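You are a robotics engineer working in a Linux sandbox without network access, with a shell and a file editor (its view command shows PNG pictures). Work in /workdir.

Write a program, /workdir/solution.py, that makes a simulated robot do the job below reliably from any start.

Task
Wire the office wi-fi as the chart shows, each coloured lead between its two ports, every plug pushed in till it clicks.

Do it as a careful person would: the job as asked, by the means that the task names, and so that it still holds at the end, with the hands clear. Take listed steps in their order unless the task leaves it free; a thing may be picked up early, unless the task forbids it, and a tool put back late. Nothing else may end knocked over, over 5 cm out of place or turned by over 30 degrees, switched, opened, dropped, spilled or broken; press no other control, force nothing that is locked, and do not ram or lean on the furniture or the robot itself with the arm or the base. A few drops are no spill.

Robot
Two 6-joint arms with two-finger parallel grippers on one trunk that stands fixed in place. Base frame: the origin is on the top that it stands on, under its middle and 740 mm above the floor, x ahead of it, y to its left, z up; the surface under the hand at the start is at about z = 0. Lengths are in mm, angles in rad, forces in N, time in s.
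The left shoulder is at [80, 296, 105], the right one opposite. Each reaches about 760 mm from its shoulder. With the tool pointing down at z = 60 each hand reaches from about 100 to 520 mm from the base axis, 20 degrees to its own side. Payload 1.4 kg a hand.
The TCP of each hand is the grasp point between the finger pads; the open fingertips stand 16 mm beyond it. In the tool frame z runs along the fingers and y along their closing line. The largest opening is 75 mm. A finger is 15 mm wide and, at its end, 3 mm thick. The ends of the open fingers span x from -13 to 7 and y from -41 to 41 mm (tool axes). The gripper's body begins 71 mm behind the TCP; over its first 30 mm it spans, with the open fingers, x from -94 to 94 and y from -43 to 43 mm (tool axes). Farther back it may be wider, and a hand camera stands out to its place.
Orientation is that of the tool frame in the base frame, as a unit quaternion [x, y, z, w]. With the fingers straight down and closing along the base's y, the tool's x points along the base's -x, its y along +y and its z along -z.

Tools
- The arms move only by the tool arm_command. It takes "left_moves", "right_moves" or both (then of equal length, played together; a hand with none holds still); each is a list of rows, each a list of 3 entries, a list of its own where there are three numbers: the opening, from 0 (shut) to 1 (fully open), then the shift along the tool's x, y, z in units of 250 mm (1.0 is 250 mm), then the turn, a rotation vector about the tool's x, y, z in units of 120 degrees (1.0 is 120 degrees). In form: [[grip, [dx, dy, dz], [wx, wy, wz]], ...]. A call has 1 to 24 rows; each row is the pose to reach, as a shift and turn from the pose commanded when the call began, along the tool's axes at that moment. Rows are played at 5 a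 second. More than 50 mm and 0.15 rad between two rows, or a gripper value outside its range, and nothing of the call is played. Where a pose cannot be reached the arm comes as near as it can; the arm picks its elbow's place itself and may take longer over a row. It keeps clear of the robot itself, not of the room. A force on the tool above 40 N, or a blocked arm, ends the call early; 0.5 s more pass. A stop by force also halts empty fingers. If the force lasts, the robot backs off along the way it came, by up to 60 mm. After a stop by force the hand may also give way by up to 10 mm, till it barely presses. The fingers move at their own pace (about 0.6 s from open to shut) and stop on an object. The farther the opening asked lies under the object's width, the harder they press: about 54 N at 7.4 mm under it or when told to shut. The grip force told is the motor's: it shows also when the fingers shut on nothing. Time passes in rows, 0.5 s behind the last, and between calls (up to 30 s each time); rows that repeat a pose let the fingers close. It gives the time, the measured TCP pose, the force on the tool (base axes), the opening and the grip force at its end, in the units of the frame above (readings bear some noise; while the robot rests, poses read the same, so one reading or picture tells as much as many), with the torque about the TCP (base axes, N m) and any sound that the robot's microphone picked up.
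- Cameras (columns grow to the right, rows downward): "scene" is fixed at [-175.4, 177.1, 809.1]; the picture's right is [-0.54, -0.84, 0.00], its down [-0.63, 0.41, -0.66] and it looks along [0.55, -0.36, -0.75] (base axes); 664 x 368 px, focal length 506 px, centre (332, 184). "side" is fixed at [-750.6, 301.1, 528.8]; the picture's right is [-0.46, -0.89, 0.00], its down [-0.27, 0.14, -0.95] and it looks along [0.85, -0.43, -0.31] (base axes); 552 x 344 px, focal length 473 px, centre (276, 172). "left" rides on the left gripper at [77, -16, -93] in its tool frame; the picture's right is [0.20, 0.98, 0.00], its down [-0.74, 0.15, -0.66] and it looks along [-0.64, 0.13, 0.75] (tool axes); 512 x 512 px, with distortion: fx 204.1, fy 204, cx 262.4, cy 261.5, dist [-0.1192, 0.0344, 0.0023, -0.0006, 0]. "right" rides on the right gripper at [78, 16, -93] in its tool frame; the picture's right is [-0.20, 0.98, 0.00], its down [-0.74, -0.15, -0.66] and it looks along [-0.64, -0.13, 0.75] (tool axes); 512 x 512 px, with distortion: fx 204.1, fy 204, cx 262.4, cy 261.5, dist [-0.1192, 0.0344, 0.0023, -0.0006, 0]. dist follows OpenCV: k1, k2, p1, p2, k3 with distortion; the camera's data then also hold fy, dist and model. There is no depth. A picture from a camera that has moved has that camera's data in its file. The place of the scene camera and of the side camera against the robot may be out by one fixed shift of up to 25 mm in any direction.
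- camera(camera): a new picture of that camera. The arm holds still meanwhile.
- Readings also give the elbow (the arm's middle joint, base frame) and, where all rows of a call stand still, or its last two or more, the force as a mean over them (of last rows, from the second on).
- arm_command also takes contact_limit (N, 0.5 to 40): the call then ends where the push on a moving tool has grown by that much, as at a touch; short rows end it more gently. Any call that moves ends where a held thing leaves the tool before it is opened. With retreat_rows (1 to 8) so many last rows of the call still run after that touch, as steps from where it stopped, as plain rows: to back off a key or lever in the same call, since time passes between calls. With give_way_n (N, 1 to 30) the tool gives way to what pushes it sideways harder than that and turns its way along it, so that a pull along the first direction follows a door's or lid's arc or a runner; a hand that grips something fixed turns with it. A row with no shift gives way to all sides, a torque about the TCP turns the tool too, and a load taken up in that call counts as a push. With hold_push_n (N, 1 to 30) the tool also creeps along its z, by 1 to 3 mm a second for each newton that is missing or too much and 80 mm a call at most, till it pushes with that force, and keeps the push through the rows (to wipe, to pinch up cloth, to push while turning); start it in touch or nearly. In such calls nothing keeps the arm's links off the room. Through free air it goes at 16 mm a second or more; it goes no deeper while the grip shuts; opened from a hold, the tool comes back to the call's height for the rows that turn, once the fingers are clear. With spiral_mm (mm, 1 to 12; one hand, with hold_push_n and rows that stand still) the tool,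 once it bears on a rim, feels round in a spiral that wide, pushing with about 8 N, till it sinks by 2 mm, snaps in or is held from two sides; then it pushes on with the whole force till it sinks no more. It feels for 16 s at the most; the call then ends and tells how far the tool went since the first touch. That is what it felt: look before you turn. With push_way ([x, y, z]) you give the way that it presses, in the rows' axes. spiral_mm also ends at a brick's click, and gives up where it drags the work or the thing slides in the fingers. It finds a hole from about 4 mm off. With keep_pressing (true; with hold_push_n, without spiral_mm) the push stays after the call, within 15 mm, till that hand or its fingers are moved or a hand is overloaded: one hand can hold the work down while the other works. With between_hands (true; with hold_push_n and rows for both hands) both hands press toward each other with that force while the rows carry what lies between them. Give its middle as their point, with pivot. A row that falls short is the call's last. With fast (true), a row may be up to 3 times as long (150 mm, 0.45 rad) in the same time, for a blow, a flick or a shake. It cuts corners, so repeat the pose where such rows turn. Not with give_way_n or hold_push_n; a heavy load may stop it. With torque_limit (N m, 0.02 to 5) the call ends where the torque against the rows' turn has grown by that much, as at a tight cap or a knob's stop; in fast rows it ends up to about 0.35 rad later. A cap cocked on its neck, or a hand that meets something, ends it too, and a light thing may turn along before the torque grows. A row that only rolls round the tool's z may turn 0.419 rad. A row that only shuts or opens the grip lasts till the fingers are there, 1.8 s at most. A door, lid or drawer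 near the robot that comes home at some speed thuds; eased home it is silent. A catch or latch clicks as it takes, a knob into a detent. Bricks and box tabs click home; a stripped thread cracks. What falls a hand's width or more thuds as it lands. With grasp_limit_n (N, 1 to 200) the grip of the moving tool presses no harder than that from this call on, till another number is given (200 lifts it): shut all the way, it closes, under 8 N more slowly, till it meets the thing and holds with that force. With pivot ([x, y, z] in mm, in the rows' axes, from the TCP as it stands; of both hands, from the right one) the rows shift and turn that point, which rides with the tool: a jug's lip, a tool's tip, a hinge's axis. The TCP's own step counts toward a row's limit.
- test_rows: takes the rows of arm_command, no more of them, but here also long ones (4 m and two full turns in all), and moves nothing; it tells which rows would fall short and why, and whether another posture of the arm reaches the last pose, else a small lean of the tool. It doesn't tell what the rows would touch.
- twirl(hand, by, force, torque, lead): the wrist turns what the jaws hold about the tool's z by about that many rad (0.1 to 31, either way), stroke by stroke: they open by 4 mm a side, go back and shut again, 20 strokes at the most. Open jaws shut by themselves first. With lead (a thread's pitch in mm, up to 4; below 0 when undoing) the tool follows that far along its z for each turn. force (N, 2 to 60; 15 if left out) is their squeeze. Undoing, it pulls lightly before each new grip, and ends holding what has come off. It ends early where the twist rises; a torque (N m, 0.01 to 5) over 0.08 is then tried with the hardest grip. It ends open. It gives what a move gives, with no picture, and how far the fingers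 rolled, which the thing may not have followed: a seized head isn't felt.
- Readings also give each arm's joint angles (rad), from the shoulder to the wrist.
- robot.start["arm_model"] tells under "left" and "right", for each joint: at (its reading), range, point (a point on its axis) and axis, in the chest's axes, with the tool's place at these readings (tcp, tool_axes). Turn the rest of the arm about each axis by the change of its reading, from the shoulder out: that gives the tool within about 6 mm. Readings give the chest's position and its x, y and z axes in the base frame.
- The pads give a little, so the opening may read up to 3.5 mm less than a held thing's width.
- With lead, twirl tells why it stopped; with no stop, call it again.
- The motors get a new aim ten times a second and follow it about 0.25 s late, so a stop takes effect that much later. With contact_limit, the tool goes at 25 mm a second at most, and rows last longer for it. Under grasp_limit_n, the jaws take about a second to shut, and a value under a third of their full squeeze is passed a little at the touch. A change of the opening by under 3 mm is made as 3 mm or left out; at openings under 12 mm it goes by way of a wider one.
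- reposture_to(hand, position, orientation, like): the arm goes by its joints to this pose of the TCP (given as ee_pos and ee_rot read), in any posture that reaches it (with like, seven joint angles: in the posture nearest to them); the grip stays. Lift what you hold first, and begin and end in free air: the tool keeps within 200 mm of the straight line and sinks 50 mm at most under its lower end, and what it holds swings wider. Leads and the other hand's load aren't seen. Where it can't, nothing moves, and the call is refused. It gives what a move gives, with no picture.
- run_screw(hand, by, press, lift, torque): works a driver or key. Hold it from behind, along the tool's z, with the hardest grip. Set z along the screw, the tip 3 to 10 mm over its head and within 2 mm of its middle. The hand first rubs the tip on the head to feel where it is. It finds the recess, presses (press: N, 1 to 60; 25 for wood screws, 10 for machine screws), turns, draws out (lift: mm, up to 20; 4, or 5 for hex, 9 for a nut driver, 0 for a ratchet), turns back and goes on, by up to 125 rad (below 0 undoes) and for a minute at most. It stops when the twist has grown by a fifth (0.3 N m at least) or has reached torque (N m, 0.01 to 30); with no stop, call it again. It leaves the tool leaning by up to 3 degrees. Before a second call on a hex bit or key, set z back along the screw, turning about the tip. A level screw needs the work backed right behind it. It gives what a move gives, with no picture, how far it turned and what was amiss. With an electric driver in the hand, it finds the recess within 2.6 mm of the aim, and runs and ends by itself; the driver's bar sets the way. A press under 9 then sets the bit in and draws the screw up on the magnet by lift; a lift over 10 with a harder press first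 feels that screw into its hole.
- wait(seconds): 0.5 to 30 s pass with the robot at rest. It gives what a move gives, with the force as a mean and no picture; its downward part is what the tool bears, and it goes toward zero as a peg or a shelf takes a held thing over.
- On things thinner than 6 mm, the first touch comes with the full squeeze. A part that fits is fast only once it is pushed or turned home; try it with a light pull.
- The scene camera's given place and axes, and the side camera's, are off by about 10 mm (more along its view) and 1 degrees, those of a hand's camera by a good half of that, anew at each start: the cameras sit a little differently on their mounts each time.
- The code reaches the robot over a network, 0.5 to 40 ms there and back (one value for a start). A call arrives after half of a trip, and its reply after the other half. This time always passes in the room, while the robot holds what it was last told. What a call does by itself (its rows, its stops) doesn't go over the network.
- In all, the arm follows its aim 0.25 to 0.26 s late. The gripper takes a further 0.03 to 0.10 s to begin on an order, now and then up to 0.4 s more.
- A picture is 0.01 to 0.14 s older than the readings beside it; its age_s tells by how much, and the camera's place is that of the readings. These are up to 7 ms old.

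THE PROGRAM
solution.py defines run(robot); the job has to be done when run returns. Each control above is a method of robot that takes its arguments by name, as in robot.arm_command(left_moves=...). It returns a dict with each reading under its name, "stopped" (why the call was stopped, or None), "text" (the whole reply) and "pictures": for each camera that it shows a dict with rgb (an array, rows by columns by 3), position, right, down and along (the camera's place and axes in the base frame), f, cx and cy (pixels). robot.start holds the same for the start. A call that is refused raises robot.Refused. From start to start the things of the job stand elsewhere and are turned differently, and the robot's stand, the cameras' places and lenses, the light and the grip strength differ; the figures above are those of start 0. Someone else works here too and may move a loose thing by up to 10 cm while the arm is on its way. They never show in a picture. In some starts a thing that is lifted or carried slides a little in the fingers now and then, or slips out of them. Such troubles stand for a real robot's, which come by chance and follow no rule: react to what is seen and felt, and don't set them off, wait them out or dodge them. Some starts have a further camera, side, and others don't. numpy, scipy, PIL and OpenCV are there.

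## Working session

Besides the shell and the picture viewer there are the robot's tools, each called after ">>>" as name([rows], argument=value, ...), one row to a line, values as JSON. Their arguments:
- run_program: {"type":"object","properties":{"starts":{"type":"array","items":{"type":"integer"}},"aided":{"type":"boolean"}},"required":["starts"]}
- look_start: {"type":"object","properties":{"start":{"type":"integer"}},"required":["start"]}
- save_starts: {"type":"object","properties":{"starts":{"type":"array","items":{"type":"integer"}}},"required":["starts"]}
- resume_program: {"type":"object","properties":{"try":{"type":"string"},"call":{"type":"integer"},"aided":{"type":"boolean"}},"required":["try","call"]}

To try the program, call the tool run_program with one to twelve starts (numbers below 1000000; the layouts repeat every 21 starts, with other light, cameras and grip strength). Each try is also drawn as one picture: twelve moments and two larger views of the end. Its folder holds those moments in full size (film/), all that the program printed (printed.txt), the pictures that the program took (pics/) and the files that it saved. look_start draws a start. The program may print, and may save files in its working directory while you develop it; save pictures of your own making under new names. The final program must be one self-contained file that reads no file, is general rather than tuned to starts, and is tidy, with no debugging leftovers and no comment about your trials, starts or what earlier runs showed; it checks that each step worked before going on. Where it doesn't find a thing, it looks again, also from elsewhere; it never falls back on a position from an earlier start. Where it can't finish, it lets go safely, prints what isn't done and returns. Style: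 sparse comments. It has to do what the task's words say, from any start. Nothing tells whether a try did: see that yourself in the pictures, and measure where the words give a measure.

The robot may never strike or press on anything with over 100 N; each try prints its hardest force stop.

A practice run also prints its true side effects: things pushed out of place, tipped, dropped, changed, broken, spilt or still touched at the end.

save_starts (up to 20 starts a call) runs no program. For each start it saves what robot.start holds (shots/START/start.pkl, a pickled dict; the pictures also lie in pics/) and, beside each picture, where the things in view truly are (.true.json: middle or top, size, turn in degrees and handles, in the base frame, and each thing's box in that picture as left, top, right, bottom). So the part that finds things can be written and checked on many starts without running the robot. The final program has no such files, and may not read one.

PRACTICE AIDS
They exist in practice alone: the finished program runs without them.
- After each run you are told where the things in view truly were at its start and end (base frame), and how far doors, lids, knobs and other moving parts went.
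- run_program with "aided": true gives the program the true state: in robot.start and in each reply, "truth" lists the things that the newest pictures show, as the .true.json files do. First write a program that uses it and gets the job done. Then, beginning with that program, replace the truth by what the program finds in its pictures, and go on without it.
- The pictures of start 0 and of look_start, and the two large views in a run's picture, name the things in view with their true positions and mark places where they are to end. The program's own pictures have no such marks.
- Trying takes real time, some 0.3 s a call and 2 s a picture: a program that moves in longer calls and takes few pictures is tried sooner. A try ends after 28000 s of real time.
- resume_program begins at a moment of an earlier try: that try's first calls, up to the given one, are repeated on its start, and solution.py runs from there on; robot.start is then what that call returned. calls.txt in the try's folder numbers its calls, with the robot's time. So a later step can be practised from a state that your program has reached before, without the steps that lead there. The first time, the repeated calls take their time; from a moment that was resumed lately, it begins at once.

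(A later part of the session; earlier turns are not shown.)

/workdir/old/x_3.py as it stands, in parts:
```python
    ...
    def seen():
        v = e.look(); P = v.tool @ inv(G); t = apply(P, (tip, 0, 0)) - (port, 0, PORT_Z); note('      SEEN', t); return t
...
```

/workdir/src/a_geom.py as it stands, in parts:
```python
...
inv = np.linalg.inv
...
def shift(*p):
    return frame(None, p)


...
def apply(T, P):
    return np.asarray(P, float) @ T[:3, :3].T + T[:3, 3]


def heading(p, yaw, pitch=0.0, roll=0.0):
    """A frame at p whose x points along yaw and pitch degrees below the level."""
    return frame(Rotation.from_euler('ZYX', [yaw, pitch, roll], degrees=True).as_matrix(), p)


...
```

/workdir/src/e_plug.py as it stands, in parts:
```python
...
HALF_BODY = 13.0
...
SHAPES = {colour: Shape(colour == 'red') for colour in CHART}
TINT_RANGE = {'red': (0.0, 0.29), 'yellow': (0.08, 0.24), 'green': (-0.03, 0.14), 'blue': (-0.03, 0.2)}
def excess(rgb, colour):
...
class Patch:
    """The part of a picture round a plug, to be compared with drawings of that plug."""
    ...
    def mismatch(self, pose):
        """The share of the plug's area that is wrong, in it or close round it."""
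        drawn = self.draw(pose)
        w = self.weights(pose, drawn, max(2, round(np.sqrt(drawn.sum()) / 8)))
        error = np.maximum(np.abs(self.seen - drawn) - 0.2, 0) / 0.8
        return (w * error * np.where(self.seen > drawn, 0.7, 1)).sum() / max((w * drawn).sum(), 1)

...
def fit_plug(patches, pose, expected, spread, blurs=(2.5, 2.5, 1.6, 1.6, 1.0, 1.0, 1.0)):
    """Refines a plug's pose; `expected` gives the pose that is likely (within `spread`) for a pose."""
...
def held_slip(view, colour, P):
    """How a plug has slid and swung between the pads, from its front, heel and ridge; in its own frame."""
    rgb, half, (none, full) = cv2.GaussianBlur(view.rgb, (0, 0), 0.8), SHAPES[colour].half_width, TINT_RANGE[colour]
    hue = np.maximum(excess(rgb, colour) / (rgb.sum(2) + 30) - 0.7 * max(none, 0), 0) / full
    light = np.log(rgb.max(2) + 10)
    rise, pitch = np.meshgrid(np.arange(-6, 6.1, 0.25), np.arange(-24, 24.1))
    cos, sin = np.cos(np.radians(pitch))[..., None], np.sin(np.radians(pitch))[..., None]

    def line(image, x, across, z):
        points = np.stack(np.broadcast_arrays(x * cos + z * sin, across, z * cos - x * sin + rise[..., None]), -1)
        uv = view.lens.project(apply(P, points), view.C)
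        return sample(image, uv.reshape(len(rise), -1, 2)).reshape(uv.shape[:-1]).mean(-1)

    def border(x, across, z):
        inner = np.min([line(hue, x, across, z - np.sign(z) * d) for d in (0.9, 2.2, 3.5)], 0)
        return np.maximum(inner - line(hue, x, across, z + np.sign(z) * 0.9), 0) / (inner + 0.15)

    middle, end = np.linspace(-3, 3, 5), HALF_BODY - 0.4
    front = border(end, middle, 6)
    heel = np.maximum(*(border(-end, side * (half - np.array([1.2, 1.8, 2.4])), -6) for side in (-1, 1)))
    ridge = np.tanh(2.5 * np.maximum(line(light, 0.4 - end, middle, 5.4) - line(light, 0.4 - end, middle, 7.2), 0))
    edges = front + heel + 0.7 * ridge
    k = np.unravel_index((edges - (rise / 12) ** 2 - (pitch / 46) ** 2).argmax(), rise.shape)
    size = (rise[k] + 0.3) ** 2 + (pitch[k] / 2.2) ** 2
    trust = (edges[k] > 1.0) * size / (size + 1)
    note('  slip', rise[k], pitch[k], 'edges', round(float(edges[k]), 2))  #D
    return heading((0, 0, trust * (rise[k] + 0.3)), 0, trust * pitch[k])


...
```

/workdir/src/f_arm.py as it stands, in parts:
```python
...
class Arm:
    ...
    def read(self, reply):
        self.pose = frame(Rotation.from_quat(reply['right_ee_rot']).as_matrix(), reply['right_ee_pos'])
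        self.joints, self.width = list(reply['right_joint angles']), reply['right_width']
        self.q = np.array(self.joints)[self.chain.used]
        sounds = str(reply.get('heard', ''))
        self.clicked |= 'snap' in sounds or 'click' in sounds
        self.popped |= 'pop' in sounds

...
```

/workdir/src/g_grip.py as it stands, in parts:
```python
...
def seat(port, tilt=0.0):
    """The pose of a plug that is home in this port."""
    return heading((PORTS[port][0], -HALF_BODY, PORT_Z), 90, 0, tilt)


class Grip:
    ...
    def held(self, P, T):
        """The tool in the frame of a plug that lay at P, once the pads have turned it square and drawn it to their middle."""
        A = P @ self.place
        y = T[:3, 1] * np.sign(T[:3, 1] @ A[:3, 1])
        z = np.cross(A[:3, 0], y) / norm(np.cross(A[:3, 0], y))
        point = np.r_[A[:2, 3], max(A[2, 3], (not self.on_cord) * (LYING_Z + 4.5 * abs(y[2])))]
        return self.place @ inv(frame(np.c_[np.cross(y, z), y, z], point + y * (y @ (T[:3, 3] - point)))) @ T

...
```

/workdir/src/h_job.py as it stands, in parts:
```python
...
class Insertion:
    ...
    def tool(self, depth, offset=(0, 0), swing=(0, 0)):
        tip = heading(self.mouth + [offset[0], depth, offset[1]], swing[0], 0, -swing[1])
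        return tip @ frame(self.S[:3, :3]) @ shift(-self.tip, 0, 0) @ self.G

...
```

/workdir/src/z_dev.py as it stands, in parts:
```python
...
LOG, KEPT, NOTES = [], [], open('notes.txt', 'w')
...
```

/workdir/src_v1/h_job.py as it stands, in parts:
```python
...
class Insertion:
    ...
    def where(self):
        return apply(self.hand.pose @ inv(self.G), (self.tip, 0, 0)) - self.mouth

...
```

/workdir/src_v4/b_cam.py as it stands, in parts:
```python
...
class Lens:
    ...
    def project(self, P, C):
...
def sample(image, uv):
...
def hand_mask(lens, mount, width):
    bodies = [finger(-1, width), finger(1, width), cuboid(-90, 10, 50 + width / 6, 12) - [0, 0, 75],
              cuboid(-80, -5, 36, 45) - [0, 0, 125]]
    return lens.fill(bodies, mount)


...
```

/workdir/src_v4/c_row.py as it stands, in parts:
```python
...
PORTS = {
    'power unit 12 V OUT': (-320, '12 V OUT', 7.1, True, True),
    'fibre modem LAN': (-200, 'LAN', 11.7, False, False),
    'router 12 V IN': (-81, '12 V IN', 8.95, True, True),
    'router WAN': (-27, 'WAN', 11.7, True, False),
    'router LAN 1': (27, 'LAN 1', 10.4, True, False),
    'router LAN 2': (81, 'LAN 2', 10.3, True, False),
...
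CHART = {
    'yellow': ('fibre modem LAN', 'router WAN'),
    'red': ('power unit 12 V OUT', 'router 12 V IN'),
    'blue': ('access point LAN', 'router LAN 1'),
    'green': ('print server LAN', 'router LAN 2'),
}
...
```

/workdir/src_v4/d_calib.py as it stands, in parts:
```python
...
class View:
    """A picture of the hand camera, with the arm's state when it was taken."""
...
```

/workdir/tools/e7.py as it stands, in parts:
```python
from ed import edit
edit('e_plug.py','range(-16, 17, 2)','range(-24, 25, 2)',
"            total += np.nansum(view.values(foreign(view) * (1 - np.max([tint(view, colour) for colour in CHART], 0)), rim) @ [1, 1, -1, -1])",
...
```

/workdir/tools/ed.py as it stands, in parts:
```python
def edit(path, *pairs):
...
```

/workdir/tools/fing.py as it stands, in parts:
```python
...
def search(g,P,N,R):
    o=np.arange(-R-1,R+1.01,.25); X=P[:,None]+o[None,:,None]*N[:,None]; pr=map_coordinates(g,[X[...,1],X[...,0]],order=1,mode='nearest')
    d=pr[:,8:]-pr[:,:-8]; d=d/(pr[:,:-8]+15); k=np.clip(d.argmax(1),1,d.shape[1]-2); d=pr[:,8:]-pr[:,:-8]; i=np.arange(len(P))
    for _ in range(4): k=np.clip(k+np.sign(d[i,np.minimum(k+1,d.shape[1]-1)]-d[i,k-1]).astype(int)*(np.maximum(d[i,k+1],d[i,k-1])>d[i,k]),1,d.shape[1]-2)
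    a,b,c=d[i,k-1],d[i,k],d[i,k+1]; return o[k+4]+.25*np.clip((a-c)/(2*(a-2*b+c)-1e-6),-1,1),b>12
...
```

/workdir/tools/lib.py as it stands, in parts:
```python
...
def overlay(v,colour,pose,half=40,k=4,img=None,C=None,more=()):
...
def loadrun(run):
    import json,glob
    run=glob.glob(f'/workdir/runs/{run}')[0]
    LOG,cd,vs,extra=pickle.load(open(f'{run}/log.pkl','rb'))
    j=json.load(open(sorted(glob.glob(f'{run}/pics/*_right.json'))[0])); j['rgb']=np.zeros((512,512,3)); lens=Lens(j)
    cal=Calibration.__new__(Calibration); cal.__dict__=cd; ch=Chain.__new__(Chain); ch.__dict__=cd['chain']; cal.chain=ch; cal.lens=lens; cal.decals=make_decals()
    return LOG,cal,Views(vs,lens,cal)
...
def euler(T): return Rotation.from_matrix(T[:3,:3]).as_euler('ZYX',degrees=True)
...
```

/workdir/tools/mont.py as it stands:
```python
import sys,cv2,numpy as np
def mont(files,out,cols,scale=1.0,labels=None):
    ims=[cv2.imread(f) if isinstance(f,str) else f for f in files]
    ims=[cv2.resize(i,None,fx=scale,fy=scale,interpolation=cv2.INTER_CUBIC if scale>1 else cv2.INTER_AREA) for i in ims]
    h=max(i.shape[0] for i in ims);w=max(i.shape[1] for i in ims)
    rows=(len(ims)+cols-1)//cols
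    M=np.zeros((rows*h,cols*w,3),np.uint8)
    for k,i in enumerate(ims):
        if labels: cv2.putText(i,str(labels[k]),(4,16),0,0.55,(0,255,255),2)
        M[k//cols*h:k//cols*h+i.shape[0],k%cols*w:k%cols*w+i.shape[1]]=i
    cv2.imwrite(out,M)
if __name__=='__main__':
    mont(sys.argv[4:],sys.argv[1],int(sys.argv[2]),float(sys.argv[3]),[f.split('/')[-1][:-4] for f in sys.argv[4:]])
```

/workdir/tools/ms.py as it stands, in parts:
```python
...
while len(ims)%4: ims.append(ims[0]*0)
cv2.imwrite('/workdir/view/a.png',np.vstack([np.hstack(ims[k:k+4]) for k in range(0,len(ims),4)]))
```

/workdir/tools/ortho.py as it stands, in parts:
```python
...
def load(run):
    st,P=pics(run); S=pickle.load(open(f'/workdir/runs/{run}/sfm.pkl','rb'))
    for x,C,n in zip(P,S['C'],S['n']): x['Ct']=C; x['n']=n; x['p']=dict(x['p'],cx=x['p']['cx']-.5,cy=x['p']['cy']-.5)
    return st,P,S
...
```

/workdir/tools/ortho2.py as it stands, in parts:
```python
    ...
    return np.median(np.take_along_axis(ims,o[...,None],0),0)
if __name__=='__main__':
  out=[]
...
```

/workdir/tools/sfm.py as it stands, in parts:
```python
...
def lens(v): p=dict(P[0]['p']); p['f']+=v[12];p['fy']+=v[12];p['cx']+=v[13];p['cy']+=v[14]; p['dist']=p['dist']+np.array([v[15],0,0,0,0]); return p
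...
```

```bash
cd /workdir/tools; cat > sl.py <<'E'
from lib import *
import glob,re
# collects (pick view, port view) pairs into a small cache
pairs=[]
for run in sorted(glob.glob('/workdir/runs/01[4-9]_*'))+sorted(glob.glob('/workdir/runs/02*_*')):
    name=os.path.basename(run)
    try: LOG,cal,V=loadrun(name)
    except Exception as e: print(name,e); continue
    last=pickv=None; after=False
    for l in open(run+'/notes.txt'):
        m=re.search(r'view (\d+) marks',l)
        if m:
            last=int(m[1])
            if after: pickv=last; after=False; firstport=True
        if 'gripped' in l: after=True
        m=re.search(r'slip (\S+) (\S+) edges (\S+)',l)
        if m and firstport:
            firstport=False
            a,b=V[pickv],V[last]
            if not(a.held and b.held): continue
            item=dict(run=name,ids=(pickv,last),slip=tuple(map(float,m.groups())),colour=a.held[0],G=a.held[1],lens=V.lens.__dict__)
            for k,v in (('a',a),('b',b)):
                item[k]=dict(rgb=v.rgb[170:350,180:360].astype(np.uint8),C=v.C,tool=v.tool,width=v.width,mount=v.mount)
            item['lens']={k:x for k,x in V.lens.__dict__.items() if np.size(x)<50}
            pairs.append(item)
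pickle.dump(pairs,open('/workdir/view/pairs.pkl','wb')); print(len(pairs))
E
python3 sl.py; cat ../src/b_cam.py
```

```text
016_start35 [Errno 2] No such file or directory: '/workdir/runs/016_start35/log.pkl'
432
# ---------------------------------------------------------------- camera and fingers

# Corners of a finger in the tool frame; y counts outward from its pad.
FINGER = np.array([[7.8, 24.6, -62.1], [6.0, 24.3, -51.0], [5.8, 7.5, -10.6], [5.6, 2.7, 16.5],
                   [5.5, 0, 16.5], [-6.9, 0, 16.7], [-37.4, 0, -23.3], [-80, 0, -62], [8, 0, -64]])
FINGER_EDGES = [(0, 1, 4), (1, 2, 14), (2, 3, 6), (3, 4, 1), (4, 5, 2), (5, 6, 16)]


def finger(side, width):
    return np.c_[FINGER[:, 0], side * (width / 2 + FINGER[:, 1]), FINGER[:, 2]]


class Lens:
    def __init__(self, picture):
        self.f = np.array([picture['f'], picture.get('fy', picture['f'])])
        self.c = np.array([picture['cx'], picture['cy']]) - 0.5
        self.dist = np.array(picture.get('dist', [0] * 5), float)
        self.h, self.w = picture['rgb'].shape[:2]
        K = np.array([[self.f[0], 0, self.c[0]], [0, self.f[1], self.c[1]], [0, 0, 1]])
        grid = np.stack(np.meshgrid(np.arange(self.w), np.arange(self.h)), -1).astype(float)
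        flat = cv2.undistortPointsIter(grid.reshape(-1, 1, 2), K, self.dist, None, None, (3, 30, 1e-6))
        self.rays = np.dstack([flat.reshape(self.h, self.w, 2), np.ones((self.h, self.w))])

    def project(self, P, C):
        c = (np.asarray(P, float) - C[:3, 3]) @ C[:3, :3]
        depth = np.maximum(c[..., 2], 0.2 * norm(c, axis=-1) + 1e-6)
        x, y = c[..., 0] / depth, c[..., 1] / depth
        k1, k2, p1, p2, k3 = self.dist
        r2 = x * x + y * y
        g = 1 + r2 * (k1 + r2 * (k2 + r2 * k3))
        return np.stack([x * g + 2 * p1 * x * y + p2 * (r2 + 2 * x * x),
                         y * g + p1 * (r2 + 2 * y * y) + 2 * p2 * x * y], -1) * self.f + self.c

    def inside(self, uv, border=0):
        return ((uv >= border) & (uv <= np.array([self.w, self.h]) - 1 - border)).all(-1)

    def outline(self, P, C):
        """The picture of a convex body, as a polygon."""
        c = (P - C[:3, 3]) @ C[:3, :3]
        order = cv2.convexHull((c[:, :2] / np.maximum(c[:, 2:], 1)).astype(np.float32), returnPoints=False)[:, 0]
        A, B = P[order], P[np.roll(order, -1)]
        u = np.linspace(0, 1, 5, endpoint=False)[None, :, None]
        return self.project((A[:, None] * (1 - u) + B[:, None] * u).reshape(-1, 3), C)

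    def fill(self, bodies, C):
        mask = np.zeros((self.h, self.w), np.uint8)
        for P in bodies:
            cv2.fillPoly(mask, [np.round(np.clip(self.outline(P, C), -2000, 2000) * 16).astype(np.int32)], 1, shift=4)
        return mask


def sample(image, uv):
    uv = uv.astype(np.float32)
    if not uv.size:
        return np.zeros(uv.shape[:-1])
    if uv.ndim == 2:
        return cv2.remap(image, uv[None, :, 0], uv[None, :, 1], cv2.INTER_LINEAR)[0]
    return cv2.remap(image, uv[..., 0], uv[..., 1], cv2.INTER_LINEAR)


def grow(mask, r):
    return cv2.dilate(mask.astype(np.uint8), cv2.getStructuringElement(cv2.MORPH_ELLIPSE, (2 * r + 1,) * 2))


def hand_mask(lens, mount, width):
    bodies = [finger(-1, width), finger(1, width), cuboid(-90, 10, 50 + width / 6, 12) - [0, 0, 75],
              cuboid(-80, -5, 36, 45) - [0, 0, 125]]
    return lens.fill(bodies, mount)


def find_edges(image, at, normals, reach):
    """Offsets along the normals of the steepest rise of the image, and the size of that rise."""
    steps = np.arange(-reach - 1, reach + 1.01, 0.25)
    X = at[:, None] + steps[None, :, None] * normals[:, None]
    profile = map_coordinates(image, [X[..., 1], X[..., 0]], order=1, mode='nearest')
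    rise = profile[:, 8:] - profile[:, :-8]
    k, i = np.clip(rise.argmax(1), 1, rise.shape[1] - 2), np.arange(len(at))
    a, b, c = rise[i, k - 1], rise[i, k], rise[i, k + 1]
    return steps[k + 4] + 0.25 * np.clip((a - c) / (2 * (a - 2 * b + c) - 1e-9), -1, 1), b


def jacobian(f, n, steps=(0.01, 0.01, 0.01, 1e-4, 1e-4, 1e-4)):
    f0 = f(np.zeros(n))
    return f0, np.stack([(f(np.eye(n)[i] * steps[i]) - f0) / steps[i] for i in range(n)], -1)


MOUNT_SPREAD = np.array([4.0, 4.0, 7.0, 0.008, 0.008, 0.008])


def fit_mount(lens, nominal, greys, width):
    """The camera's true place in the tool frame, from the fingers' outline; also its information matrix."""
    image = cv2.GaussianBlur(np.percentile(greys, 75, axis=0), (0, 0), 0.7)
    points, along = [], []
    for side in (-1, 1):
        Q = finger(side, width)
        for a, b, n in FINGER_EDGES[side < 0:]:
            points += [Q[a] + (Q[b] - Q[a]) * (k + 1) / (n + 1) for k in range(n)]
            along += [(Q[b] - Q[a]) * -side * 0.01] * n
    points, along = np.array(points), np.array(along)

    def outline(v):
        at = lens.project(points, nominal @ se3(v))
        d = lens.project(points + along, nominal @ se3(v)) - at
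        return at, np.c_[d[:, 1], -d[:, 0]] / norm(d, axis=1)[:, None]

    def contrast(v):
        at, normals = outline(v)
        return np.minimum(sample(soft, at + 2 * normals) - sample(soft, at - 2 * normals), 0.4).sum()

    soft = cv2.GaussianBlur(np.log(image + 15).astype(np.float32), (0, 0), 1.5)
    v = max((np.array([x, y, z, 0, 0, 0.0]) for x in range(-12, 13, 2) for y in range(-12, 13, 2)
             for z in range(-18, 19, 6)), key=contrast)
    for reach in (6, 4, 3, 2, 2, 2):
        at, normals = outline(v)
        offset, rise = find_edges(image, at, normals, reach)
        target = at + offset[:, None] * normals
        for _ in range(3):
            r, J = jacobian(lambda d: ((outline(v + d)[0] - target) * normals).sum(1), 6)
            w = (rise > 8) / ((0.15 * reach) ** 2 + r * r)
            H = J.T @ (J * w[:, None])
            v -= np.linalg.solve(H + np.diag(MOUNT_SPREAD ** -2), J.T @ (w * r) + v / MOUNT_SPREAD ** 2)
    return v, H / 2 + np.diag(MOUNT_SPREAD ** -2)
```

```bash
cd /workdir/tools; cat > sl2.py <<'E'
from lib import *
pairs=pickle.load(open('/workdir/view/pairs.pkl','rb'))
def pv(p,k):
    d=p[k]; v=View.__new__(View); v.lens=Lens.__new__(Lens); v.lens.__dict__=dict(p['lens']); v.lens.c=v.lens.c-[180,170]; v.lens.w=v.lens.h=180
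    v.rgb=d['rgb'].astype(np.float32); v.C=d['C']; v.tool=d['tool']; v.width=d['width']; v.mount=d['mount']; v.maps={}
    v.hand=v.hidden=hand_mask(v.lens,v.mount,v.width)
    return v
def tile(p,k,slip=None,half=26,z=5):
    v=pv(p,k); P=v.tool@inv(p['G'])
    c=np.round(v.lens.project(apply(v.tool,(0,0,12)),v.C)).astype(int)-half
    im=v.rgb[c[1]:c[1]+2*half,c[0]:c[0]+2*half]; im=(np.clip(im/max(np.percentile(im,98),60),0,1)**.7*255).astype(np.uint8)[...,::-1]
    im=cv2.resize(im,None,fx=z,fy=z,interpolation=cv2.INTER_CUBIC).copy()
    if slip is not None:
      for Q,col in ((P,(255,0,255)),(P@slip,(255,255,0))):
        for x,zz in ((12.6,6),(-12.6,6),(-12.6,-6)):
            uv=v.lens.project(apply(Q,[(x,-4,zz),(x,4,zz)]),v.C)
            cv2.polylines(im,[np.int32(((uv-c+.5)*z-.5)*16)],False,col,1,cv2.LINE_AA,4)
    return im
def sheet(ims,n=6):
    while len(ims)%n: ims.append(ims[0]*0)
    cv2.imwrite('/workdir/view/a.png',np.vstack([np.hstack(ims[k:k+n]) for k in range(0,len(ims),n)]))
if __name__=='__main__':
    ims=[]
    for i,p in enumerate(pairs):
        if abs(p['slip'][1])>=8 and p['slip'][2]>1:
            s=heading((0,0,p['slip'][0]+.3),0,p['slip'][1])
            a,b=tile(p,'a'),tile(p,'b',s)
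            cv2.putText(a,f"{i} {p['run'][1:3]}_{p['run'][9:]} {p['slip'][:2]}",(3,14),0,0.5,(255,255,255),1); ims+=[a,b]
    sheet(ims)
E
python3 sl2.py
```

```text
(no output)
```

View /workdir/view/a.png

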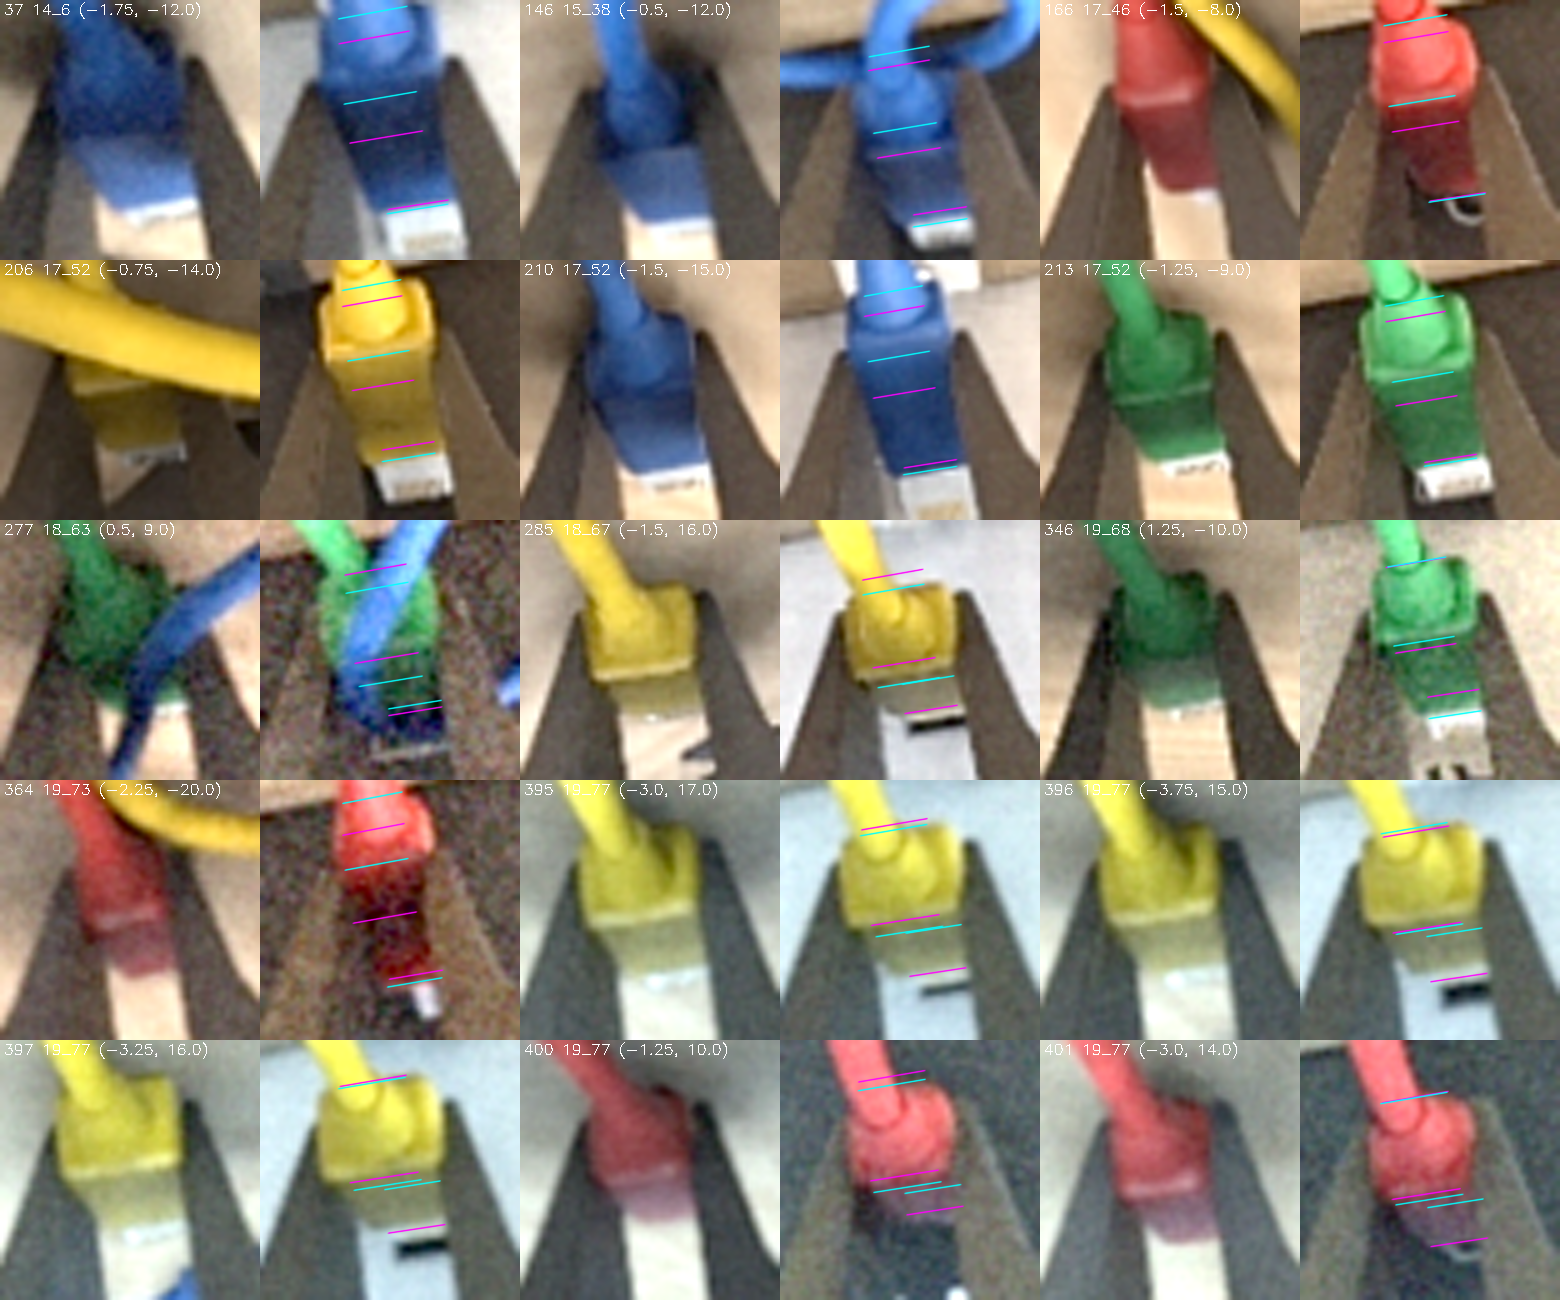

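```bash
cd /workdir/tools; cat > sl3.py <<'E'
from sl2 import *
def est(view,colour,P,k_out=1,floor=.15,off=.7,ins=(0.9,2.2,3.5),wr=.7,sat=None):
    rgb, half, (none, full) = cv2.GaussianBlur(view.rgb, (0, 0), 0.8), SHAPES[colour].half_width, TINT_RANGE[colour]
    hue = np.maximum(excess(rgb, colour) / (rgb.sum(2) + 30) - off * max(none, 0), 0) / full
    if sat: hue=np.tanh(hue/sat).astype(np.float32)
    light = np.log(rgb.max(2) + 10)
    rise, pitch = np.meshgrid(np.arange(-6, 6.1, 0.25), np.arange(-24, 24.1))
    cos, sin = np.cos(np.radians(pitch))[..., None], np.sin(np.radians(pitch))[..., None]
    def line(image, x, across, z):
        points = np.stack(np.broadcast_arrays(x * cos + z * sin, across, z * cos - x * sin + rise[..., None]), -1)
        uv = view.lens.project(apply(P, points), view.C)
        return sample(image, uv.reshape(len(rise), -1, 2)).reshape(uv.shape[:-1]).mean(-1)
    def border(x, across, z):
        inner = np.min([line(hue, x, across, z - np.sign(z) * d) for d in ins], 0)
        return np.maximum(inner - k_out*line(hue, x, across, z + np.sign(z) * 0.9), 0) / (inner + floor)
    middle, end = np.linspace(-3, 3, 5), HALF_BODY - 0.4
    front = border(end, middle, 6)
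    heel = np.maximum(*(border(-end, side * (half - np.array([1.2, 1.8, 2.4])), -6) for side in (-1, 1)))
    ridge = np.tanh(2.5 * np.maximum(line(light, 0.4 - end, middle, 5.4) - line(light, 0.4 - end, middle, 7.2), 0))
    edges = front + heel + wr * ridge
    k = np.unravel_index((edges - (rise / 12) ** 2 - (pitch / 46) ** 2).argmax(), rise.shape)
    return rise[k],pitch[k],edges[k],front[k],heel[k],ridge[k]
VS=[(p,pv(p,'a'),pv(p,'b')) for p in pairs]
real=[37,146,166,206,210,213,346,364]; false=[277,285,395,396,397,400,401]
def test(**kw):
    R=np.array([[est(v,p['colour'],v.tool@inv(p['G']),**kw) for v in (a,b)] for p,a,b in VS])
    ok=R[...,2]>1; rest=np.ones(len(R),bool); rest[real]=False
    big=(np.abs(R[...,1])>6)&ok
    both=ok.all(1)&rest; d=R[both,1,:2]-R[both,0,:2]
    print(kw,'trusted',ok.mean(0),'big',big[rest].sum(0),'med',np.median(R[rest,1,:2],0),'mad',np.median(np.abs(R[rest,1,:2]-np.median(R[rest,1,:2],0)),0),'diff rms',np.sqrt((d**2).mean(0)))
    print('   real',[(int(R[i,1,1]),round(R[i,1,2],1)) for i in real].__repr__().replace('np.float64',''),' false',[int(R[i,1,1]) for i in false], 'big b',np.nonzero(big[:,1]&rest)[0])
    return R
if __name__=='__main__':
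    test()
    test(k_out=1.5); test(k_out=2,floor=.1); test(sat=.4); test(sat=.4,off=.4); test(sat=.25,off=.5); test(k_out=2,floor=.1,off=.4)
E
time python3 sl3.py
```

```text
{} trusted [1. 1.] big [15 10] med [0. 0.] mad [0.5 1. ] diff rms [0.88 4.21]
   real [(-12, (1.6)), (-12, (1.6)), (-8, (1.7)), (-14, (1.6)), (-15, (1.5)), (-9, (1.9)), (-10, (1.8)), (-20, (1.2))]  false [9, 16, 17, 15, 16, 10, 14] big b [150 261 277 285 358 395 396 397 400 401]
{'k_out': 1.5} trusted [0.99 0.99] big [14 13] med [ 0. -1.] mad [0.5 1. ] diff rms [0.88 4.35]
   real [(-13, (1.5)), (-12, (1.5)), (-8, (1.5)), (-15, (1.5)), (-16, (1.3)), (-11, (1.9)), (-10, (1.7)), (-10, (0.8))]  false [9, 15, 17, 15, -8, 10, 10] big b [ 43 150 174 261 273 277 285 358 395 396 397 400 401]
{'k_out': 2, 'floor': 0.1} trusted [0.99 0.99] big [15 15] med [ 0. -1.] mad [0.5 2. ] diff rms [0.86 4.51]
   real [(-13, (1.4)), (-15, (1.6)), (-9, (1.3)), (-16, (1.4)), (-17, (1.2)), (-11, (1.9)), (-13, (1.9)), (-11, (0.8))]  false [5, 14, 4, 14, 6, 3, 9] big b [ 14  19  39  43 127 150 174 251 261 273 285 337 358 396 401]
{'sat': 0.4} trusted [1.   0.99] big [13 18] med [ 0. -2.] mad [0.5 2. ] diff rms [0.82 4.23]
   real [(-17, (1.6)), (-15, (1.7)), (-9, (1.5)), (-16, (1.6)), (-18, (1.4)), (-13, (1.9)), (-13, (2.0)), (-11, (1.0))]  false [5, 14, 15, 14, 6, 7, 9] big b [ 14  43 127 150 174 226 251 261 267 273 285 337 341 358 395 396 400 401]
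{'sat': 0.4, 'off': 0.4} trusted [1.   0.99] big [11 20] med [ 0. -2.] mad [0.5 1. ] diff rms [0.82 4.16]
   real [(-17, (1.6)), (-15, (1.7)), (-9, (1.5)), (-17, (1.4)), (-18, (1.4)), (-13, (1.9)), (-13, (2.0)), (-11, (1.0))]  false [5, 3, 2, 3, 3, 7, 9] big b [ 14  43  66 127 150 174 226 231 251 261 263 267 273 302 337 341 358 379 400 401]
{'sat': 0.25, 'off': 0.5} trusted [1.   0.99] big [13 36] med [ 0. -2.] mad [0.5 1. ] diff rms [0.87 4.43]
   real [(-18, (1.5)), (-15, (1.7)), (-10, (1.4)), (-17, (1.3)), (-22, (1.4)), (-13, (2.0)), (-14, (2.1)), (-11, (0.9))]  false [5, 3, 2, 3, 4, 4, 9] big b [ 14  19  22  43  66  82  93 102 105 113 126 127 138 143 150 174 226 227 228 231 251 252 261 263 267 273 302 336 337 338 340 341 358 365 379 401]
{'k_out': 2, 'floor': 0.1, 'off': 0.4} trusted [0.96 0.99] big [13 19] med [ 0. -2.] mad [0.5 1. ] diff rms [0.89 4.53]
   real [(-13, (1.4)), (-15, (1.6)), (-9, (1.3)), (-17, (1.2)), (-17, (1.2)), (-11, (1.9)), (-13, (1.9)), (-11, (0.8))]  false [5, 3, 3, 3, 4, 3, 9] big b [ 14  19  39  43  66 127 150 174 231 251 261 263 273 302 319 337 343 358 401]
real	2m6.436s
user	1m39.598s
sys	0m26.725s
```

```bash
cd /workdir/tools; python3 - <<'E'
s=open('sl3.py').read()
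s=s.replace("sat=None):","sat=None,vis=None,pos=46):")
s=s.replace("    edges = front + heel + wr * ridge\n","""    if vis:
        eye = (inv(P) @ view.C)[:3, 3]
        ridge = ridge * np.clip((eye[0] * sin[..., 0] + (eye[2] - rise) * cos[..., 0] - 6 - vis[0]) / vis[1], 0, 1)
    edges = front + heel + wr * ridge
""")
s=s.replace("(pitch / 46) ** 2","(pitch / np.where(pitch>0,pos,46)) ** 2")
s=s[:s.index("    test()")]+"    test(vis=(5,15)); test(vis=(5,15),off=.5); test(vis=(8,15),off=.5,pos=30); test(vis=(8,15),off=.5,pos=30,k_out=1.25)\n"
open('sl3.py','w').write(s)
E
time python3 sl3.py
```

```text
{'vis': (5, 15)} trusted [1. 1.] big [14  9] med [0. 0.] mad [0.5 1. ] diff rms [0.83 4.16]
   real [(-12, (1.6)), (-12, (1.6)), (-8, (1.7)), (-14, (1.6)), (-15, (1.5)), (-9, (1.9)), (-10, (1.8)), (-20, (1.2))]  false [9, 18, 19, -9, -8, 2, 7] big b [150 261 277 285 358 395 396 397 401]
{'vis': (5, 15), 'off': 0.5} trusted [1. 1.] big [12  5] med [0. 0.] mad [0.5 1. ] diff rms [0.77 3.84]
   real [(-12, (1.6)), (-12, (1.6)), (-8, (1.7)), (-15, (1.5)), (-15, (1.5)), (-9, (1.9)), (-10, (1.8)), (-20, (1.2))]  false [9, 4, 3, 3, 5, 2, 7] big b [150 261 277 358 401]
{'vis': (8, 15), 'off': 0.5, 'pos': 30} trusted [0.99 1.  ] big [9 4] med [0. 0.] mad [0.5 1. ] diff rms [0.71 3.33]
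   real [(-12, (1.6)), (-12, (1.6)), (-8, (1.7)), (-15, (1.5)), (-15, (1.5)), (-9, (1.9)), (-10, (1.8)), (-20, (1.2))]  false [8, 4, 3, 3, 5, 1, 2] big b [150 261 277 358]
{'vis': (8, 15), 'off': 0.5, 'pos': 30, 'k_out': 1.25} trusted [0.98 0.99] big [9 4] med [ 0. -1.] mad [0.5 1. ] diff rms [0.7  3.43]
   real [(-12, (1.6)), (-12, (1.6)), (-8, (1.6)), (-16, (1.4)), (-15, (1.4)), (-11, (1.9)), (-10, (1.8)), (-10, (0.9))]  false [8, 4, 3, 3, 4, 1, 2] big b [150 261 277 358]
real	1m10.897s
user	0m55.422s
sys	0m15.630s
```

```bash
cd /workdir/tools; cat ed.py; python3 - <<'E'
from ed import edit
edit('e_plug.py',"- 0.7 * max(none, 0), 0) / full","- 0.5 * max(none, 0), 0) / full",
"    edges = front + heel + 0.7 * ridge\n    k = np.unravel_index((edges - (rise / 12) ** 2 - (pitch / 46) ** 2).argmax(), rise.shape)\n",
"""    eye = (inv(P) @ view.C)[:3, 3]
    top_shows = np.clip((eye[0] * sin[..., 0] + (eye[2] - rise) * cos[..., 0] - 14) / 15, 0, 1)
    edges = front + heel + 0.7 * ridge * top_shows
    k = np.unravel_index((edges - (rise / 12) ** 2 - (pitch / np.where(pitch > 0, 30, 46)) ** 2).argmax(), rise.shape)
""")
E
grep -n -E "heard" ../runs/019_start69/notes.txt | cut -c1-120; python3 - <<'E'
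from lib import *
LOG,cal,V=loadrun('019_start69')
ims=[]
for i in (57,63,65,69,77,84,88,len(V)-3):
    v=V[i]; S=seat('router LAN 1')
    ims.append(overlay(v,'blue',S,48,4)); cv2.putText(ims[-1],str(i),(5,18),0,0.6,(255,255,255),2)
cv2.imwrite('/workdir/view/a.png',np.vstack([np.hstack(ims[:4]),np.hstack(ims[4:])]))
E
```

```text
def edit(path, *pairs):
    p='/workdir/src/'+path; s=open(p).read()
    for a,b in zip(pairs[::2],pairs[1::2]):
        if isinstance(a,tuple):
            i=s.index(a[0]); j=s.index(a[1],i) if a[1] else len(s); s=s[:i]+b+s[j:]
        else:
            assert s.count(a)>=1,(path,a); s=s.replace(a,b)
    open(p,'w').write(s)
48:[29]         arm 13 t 54.4 w 10.6 heard: snap
86:[48]         arm 18 t 85.1 w 12.7 heard: snap stopped in row 9 (right hand): the arm was blocked; the commanded pose 
126:[70]         arm 18 t 114.7 w 12.9 heard: snap stopped in row 9 (right hand): the arm was blocked; the commanded pos
201:[109]         arm 18 t 166.7 w 10.8 heard: snap stopped in row 9 (right hand): the arm was blocked; the commanded po
277:[151]         arm 13 t 231.1 w 12.7 heard: snap
315:[170]         arm 13 t 262.6 w 12.7 heard: snap
351:[189]         arm 14 t 293.2 w 12.9 heard: snap
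445:[237]         arm 22 t 423.3 w 12.7 heard: pop
518:[273]         arm 13 t 479.9 w 12.9 heard: snap
614:[315]         arm 13 t 538.6 w 12.7 heard: snap
```

View /workdir/view/a.png

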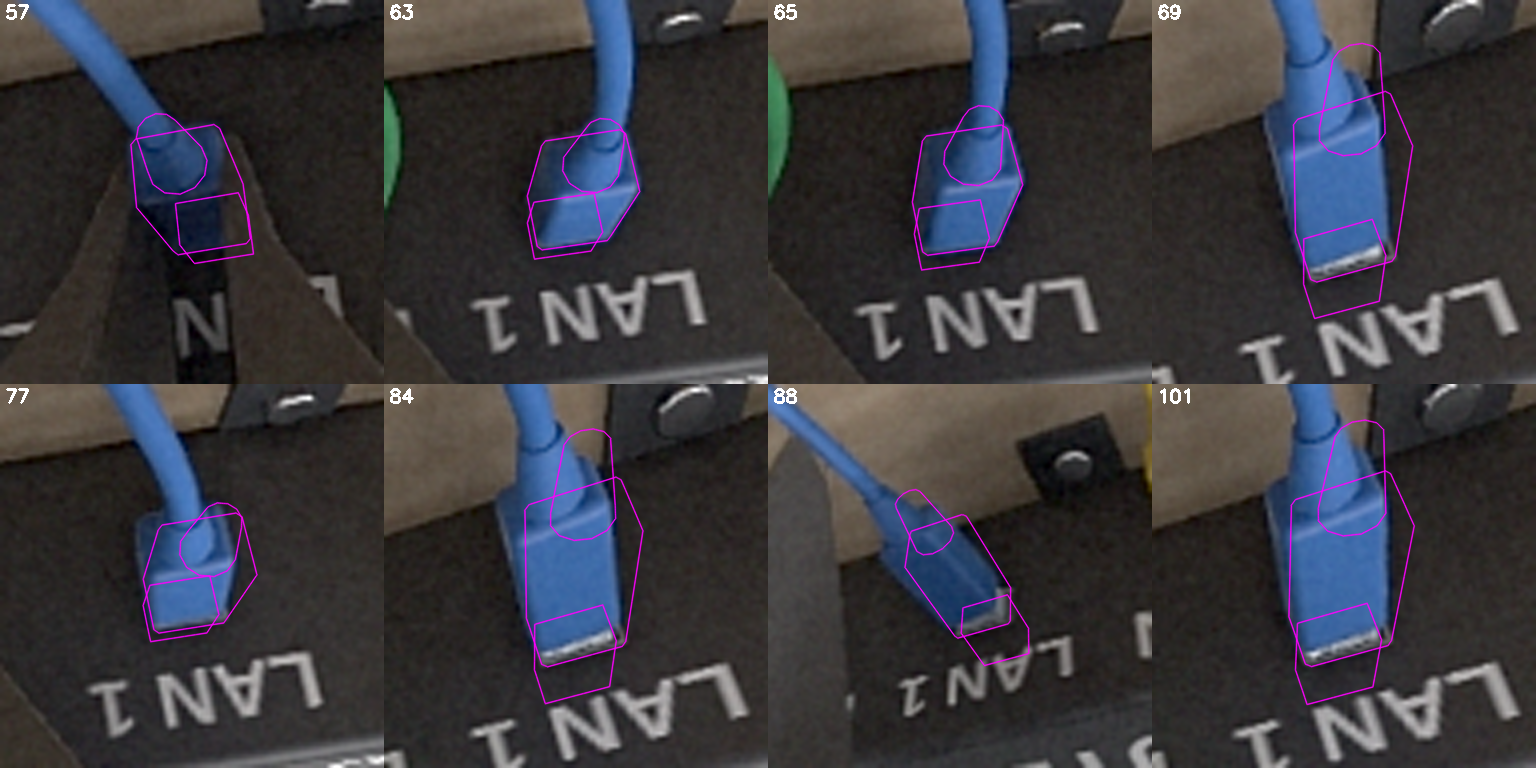

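```bash
cd /workdir/tools; cat > so.py <<'E'
from lib import *
import glob,re
items=[]
for run in sorted(glob.glob('/workdir/runs/01[7-9]_*')):
    name=os.path.basename(run)
    LOG,cal,V=loadrun(name); last=None; tilt={}
    for l in open(run+'/notes.txt'):
        m=re.search(r'view (\d+) marks',l)
        if m: last=int(m[1])
        m=re.search(r'INSPECT (.*) (\S+) (True|False)',l)
        if m and m[2] not in('inf','None'):
            port=m[1]; colour=next(c for c in CHART if port in CHART[c]); v=V[last]; v.hidden=v.hand
            S=seat(port)
            if colour=='red':
                best=min((Patch(v,colour,S@shift(-5,0,0),22).mismatch(seat(port,t)),t) for t in (0,15,25,35,45)); S=seat(port,best[1])
            p=Patch(v,colour,S@shift(-5,0,0),22); p.view=View.__new__(View); p.view.C=v.C; p.view.lens=Lens.__new__(Lens); p.view.lens.__dict__={k:x for k,x in v.lens.__dict__.items() if k!='rays'}
            p.seen=p.seen.copy(); p.shape=None
            items.append(dict(run=name,i=last,port=port,colour=colour,S=S,patch=p.__dict__|{'view':None},C=v.C,lens=p.view.lens.__dict__,gap=float(m[2])))
pickle.dump(items,open('/workdir/view/insp.pkl','wb')); print(len(items))
E
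python3 so.py; cat > so2.py <<'E'
from lib import *
items=pickle.load(open('/workdir/view/insp.pkl','rb'))
def patch(it):
    p=Patch.__new__(Patch); p.__dict__=dict(it['patch']); p.shape=SHAPES[it['colour']]; p.view=View.__new__(View); p.view.C=it['C']; p.view.lens=Lens.__new__(Lens); p.view.lens.__dict__=it['lens']; return p
R=[]
for it in items:
    p,S=patch(it),it['S']
    P=fit_plug([p],S@shift(-it['gap'],0,0),lambda _:S,np.array([6,1.5,0.4,0.05,0.03,0.2]),(1.6,1.6,1,1,1))
    D=inv(S)@P; R.append(np.r_[-D[0,3],D[1:3,3],euler(D),p.mismatch(P),it['gap']])
R=np.array(R)
for port in PORTS:
    k=[i for i,it in enumerate(items) if it['port']==port]
    print(port.ljust(20),len(k),'med',np.median(R[k],0),'sd',R[k].std(0))
for i in np.argsort(-np.abs(R[:,3]))[:12]: print(items[i]['run'],items[i]['i'],items[i]['port'],R[i])
print()
for i in np.argsort(-R[:,0])[:8]: print(items[i]['run'],items[i]['i'],items[i]['port'],R[i])
E
python3 so2.py
```

```text
381
power unit 12 V OUT  53 med [ 0.93 -0.24  0.6   4.62 -3.72  1.79  0.    0.  ] sd [0.67 0.75 0.32 2.12 1.18 3.38 0.   0.73]
fibre modem LAN      50 med [ 0.78 -0.22 -0.19  0.42 -0.52 -2.03  0.01  0.  ] sd [0.59 0.44 0.48 1.05 1.21 8.24 0.   0.69]
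router 12 V IN       44 med [ 0.32  0.19  0.76  0.73 -4.84 -1.21  0.01  0.  ] sd [1.24 0.37 0.32 2.73 2.47 3.24 0.01 1.03]
router WAN           47 med [ 1.44  0.85  0.9  -1.28 -4.24  1.67  0.02  1.  ] sd [1.34 0.52 0.45 1.41 1.94 6.   0.01 1.08]
router LAN 1         49 med [ 0.4   0.09  0.85  0.31 -3.83  2.84  0.02 -1.  ] sd [1.55 0.85 0.48 1.81 2.83 6.78 0.01 0.89]
router LAN 2         45 med [ 0.87  0.39  1.32  0.87 -6.34  2.76  0.03  0.  ] sd [1.53 0.39 0.62 2.57 3.16 5.59 0.02 1.02]
access point LAN     44 med [ 0.61  0.14 -0.01  0.   -2.5  -2.63  0.    0.  ] sd [0.53 0.27 0.58 0.79 1.71 4.64 0.   0.78]
print server LAN     49 med [ 0.81  0.21  0.25  0.77 -3.27 -0.2   0.    0.  ] sd [1.43 0.67 0.41 1.6  1.98 4.69 0.   1.13]
018_start63 32 power unit 12 V OUT [ 1.8   0.02  0.91 10.26 -4.99  4.15  0.01  0.  ]
017_start45 115 power unit 12 V OUT [ 2.26  0.57  0.78  8.61 -3.98  2.9   0.01  1.  ]
017_start45 34 power unit 12 V OUT [ 2.    0.66  0.98  8.38 -3.47 -0.66  0.    1.  ]
017_start45 183 power unit 12 V OUT [ 2.92  1.09  0.97  8.06 -3.19 -1.15  0.01  1.  ]
019_start74 66 power unit 12 V OUT [-0.18 -1.31  0.38  7.49 -4.54  5.28  0.01 -1.  ]
017_start50 116 router LAN 2 [ 3.8   0.8   2.71  7.48 -7.51 -0.01  0.02  0.  ]
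019_start73 68 power unit 12 V OUT [ 1.15  0.7   0.64  7.37 -4.77 -0.44  0.    1.  ]
017_start45 152 power unit 12 V OUT [ 2.3   0.51  0.81  6.81 -4.17 -4.16  0.    1.  ]
017_start46 67 power unit 12 V OUT [ 0.75 -0.99  0.63  6.73 -4.97  3.8   0.   -1.  ]
019_start76 65 power unit 12 V OUT [ 1.65  1.74  0.92  6.49 -2.72 -3.37  0.    1.  ]
019_start68 74 power unit 12 V OUT [ 1.21  0.48  0.44  6.27 -3.82 -1.24  0.    1.  ]
017_start42 205 power unit 12 V OUT [ 1.24 -1.55  0.35  6.14 -2.17  5.09  0.   -1.  ]

018_start61 64 print server LAN [ 8.89  3.26 -0.62 -2.65 -3.61  7.15  0.    6.  ]
019_start69 101 router LAN 1 [ 4.73 -2.29  0.61  4.66 -1.73 -0.16  0.03  0.  ]
017_start50 98 router WAN [ 4.59  1.37  1.67  0.98 -5.2   5.47  0.02  3.  ]
017_start50 115 router WAN [ 4.49  1.26  1.56  1.45 -6.17  5.59  0.02  3.  ]
018_start66 198 router WAN [ 4.01  1.39  1.38  0.69 -5.21  5.42  0.01  3.  ]
017_start42 159 router 12 V IN [ 3.98  1.07  0.91 -3.15 -5.7  -8.1   0.    2.  ]
019_start69 84 router LAN 1 [ 3.89 -2.51  0.16  4.73 -2.42 -1.33  0.03 -1.  ]
018_start70 68 router WAN [ 3.84  2.21  1.74  0.56 -8.12  6.18  0.03  0.  ]
```

```bash
cd /workdir; grep -c "pop" runs/01[4-9]*/notes.txt | grep -v ":0"; grep -h -o "heard: .*" runs/01[4-9]*/notes.txt | cut -c1-22 | sort | uniq -c; grep -l "push_home\|INSPECT.* [5-9] " runs/01[4-9]*/notes.txt; grep -n -A28 "INSPECT print server LAN 6" runs/018_start61/notes.txt | cut -c1-170; cat tools/build.sh; sed -n 1,30p runs/019_start69/calls.txt | cut -c1-100; tail -3 runs/019_start69/calls.txt | cut -c1-100;  tail -3 runs/019_start75/calls.txt | cut -c1-100
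```

```text
runs/014_start7/notes.txt:1
runs/015_start31/notes.txt:1
runs/015_start35/notes.txt:1
runs/015_start37/notes.txt:1
runs/017_start50/notes.txt:1
runs/019_start69/notes.txt:1
      5 heard: pop
      1 heard: pop stopped in 
    290 heard: snap
    126 heard: snap stopped in
runs/018_start61/notes.txt
437:[223]   INSPECT print server LAN 6 True
438-[223]   travel [330.   -39.77  79.99  90.    38.     0.  ]
439-[224]         arm 11 t 364.1 w 24.0
440-[225]         arm 4 t 365.5 w 24.0
441-[226]         arm 1 t 366.2 w 24.0
442-[227]         arm 2 t 367.3 w 12.8
443-[228]         arm 13 t 370.4 w 12.8
444-[228]       tip [ 0.05 10.44  0.2 ] ang [ 0.16 -0.07 -0.12] trim [0. 0. 0.]
445-[228]   pressed 24 (0, 0)
446-[229]         arm 13 t 373.6 w 12.8 heard: snap
447-[229]       tip [ 0.26 15.05  0.61] ang [ 0.25  2.57 -0.15] trim [0. 0. 0.]
448-[229]   pressed 26 (0, 3.5)
449-[229]   SEATED green print server LAN True
450-[230]     view 65 marks 1 tool [329.46 -23.09  52.43  90.25  35.42  -0.28] res [ 0.15  0.01 -0.24]
451-[231]         arm 2 t 374.8 w 23.6
452-[232]         arm 3 t 375.9 w 23.6
453-[233]         rep 0 t 376.6 w 23.6
454-[233]   travel [  20. -140.  150.   70.   15.    0.]
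455-[234]         arm 11 t 379.9 w 75.2
456-[234] cpu 39.856033615
#!/bin/bash
# usage: build.sh [extra files...]  -> solution.py from src/[a-v]_*.py + extras
cd /workdir/src; cat [a-v]_*.py "$@" > ../solution.py; python -m py_compile ../solution.py && echo built $(wc -l < ../solution.py)
1 1.4 s arm_command
2 2.2 s reposture_to
3 3.9 s arm_command
4 3.9 s camera
5 5.4 s arm_command
6 5.4 s camera
7 7.4 s arm_command
8 7.4 s camera
9 9.1 s arm_command
10 9.1 s camera
11 10.5 s arm_command
12 10.5 s camera
13 22.1 s test_rows
14 24.1 s arm_command
15 24.1 s camera
16 24.6 s test_rows
17 25.7 s arm_command
18 25.7 s camera
19 26.9 s test_rows
20 27.1 s test_rows
21 27.2 s test_rows
22 31.1 s arm_command
23 31.1 s camera
24 32.8 s arm_command
25 33.6 s arm_command
26 34.3 s arm_command
27 35.4 s arm_command
28 35.4 s camera
29 35.7 s test_rows
30 41.0 s arm_command
353 561.4 s arm_command
354 561.4 s camera
355 564.4 s arm_command
336 485.4 s arm_command
337 485.5 s camera
338 488.6 s arm_command
```

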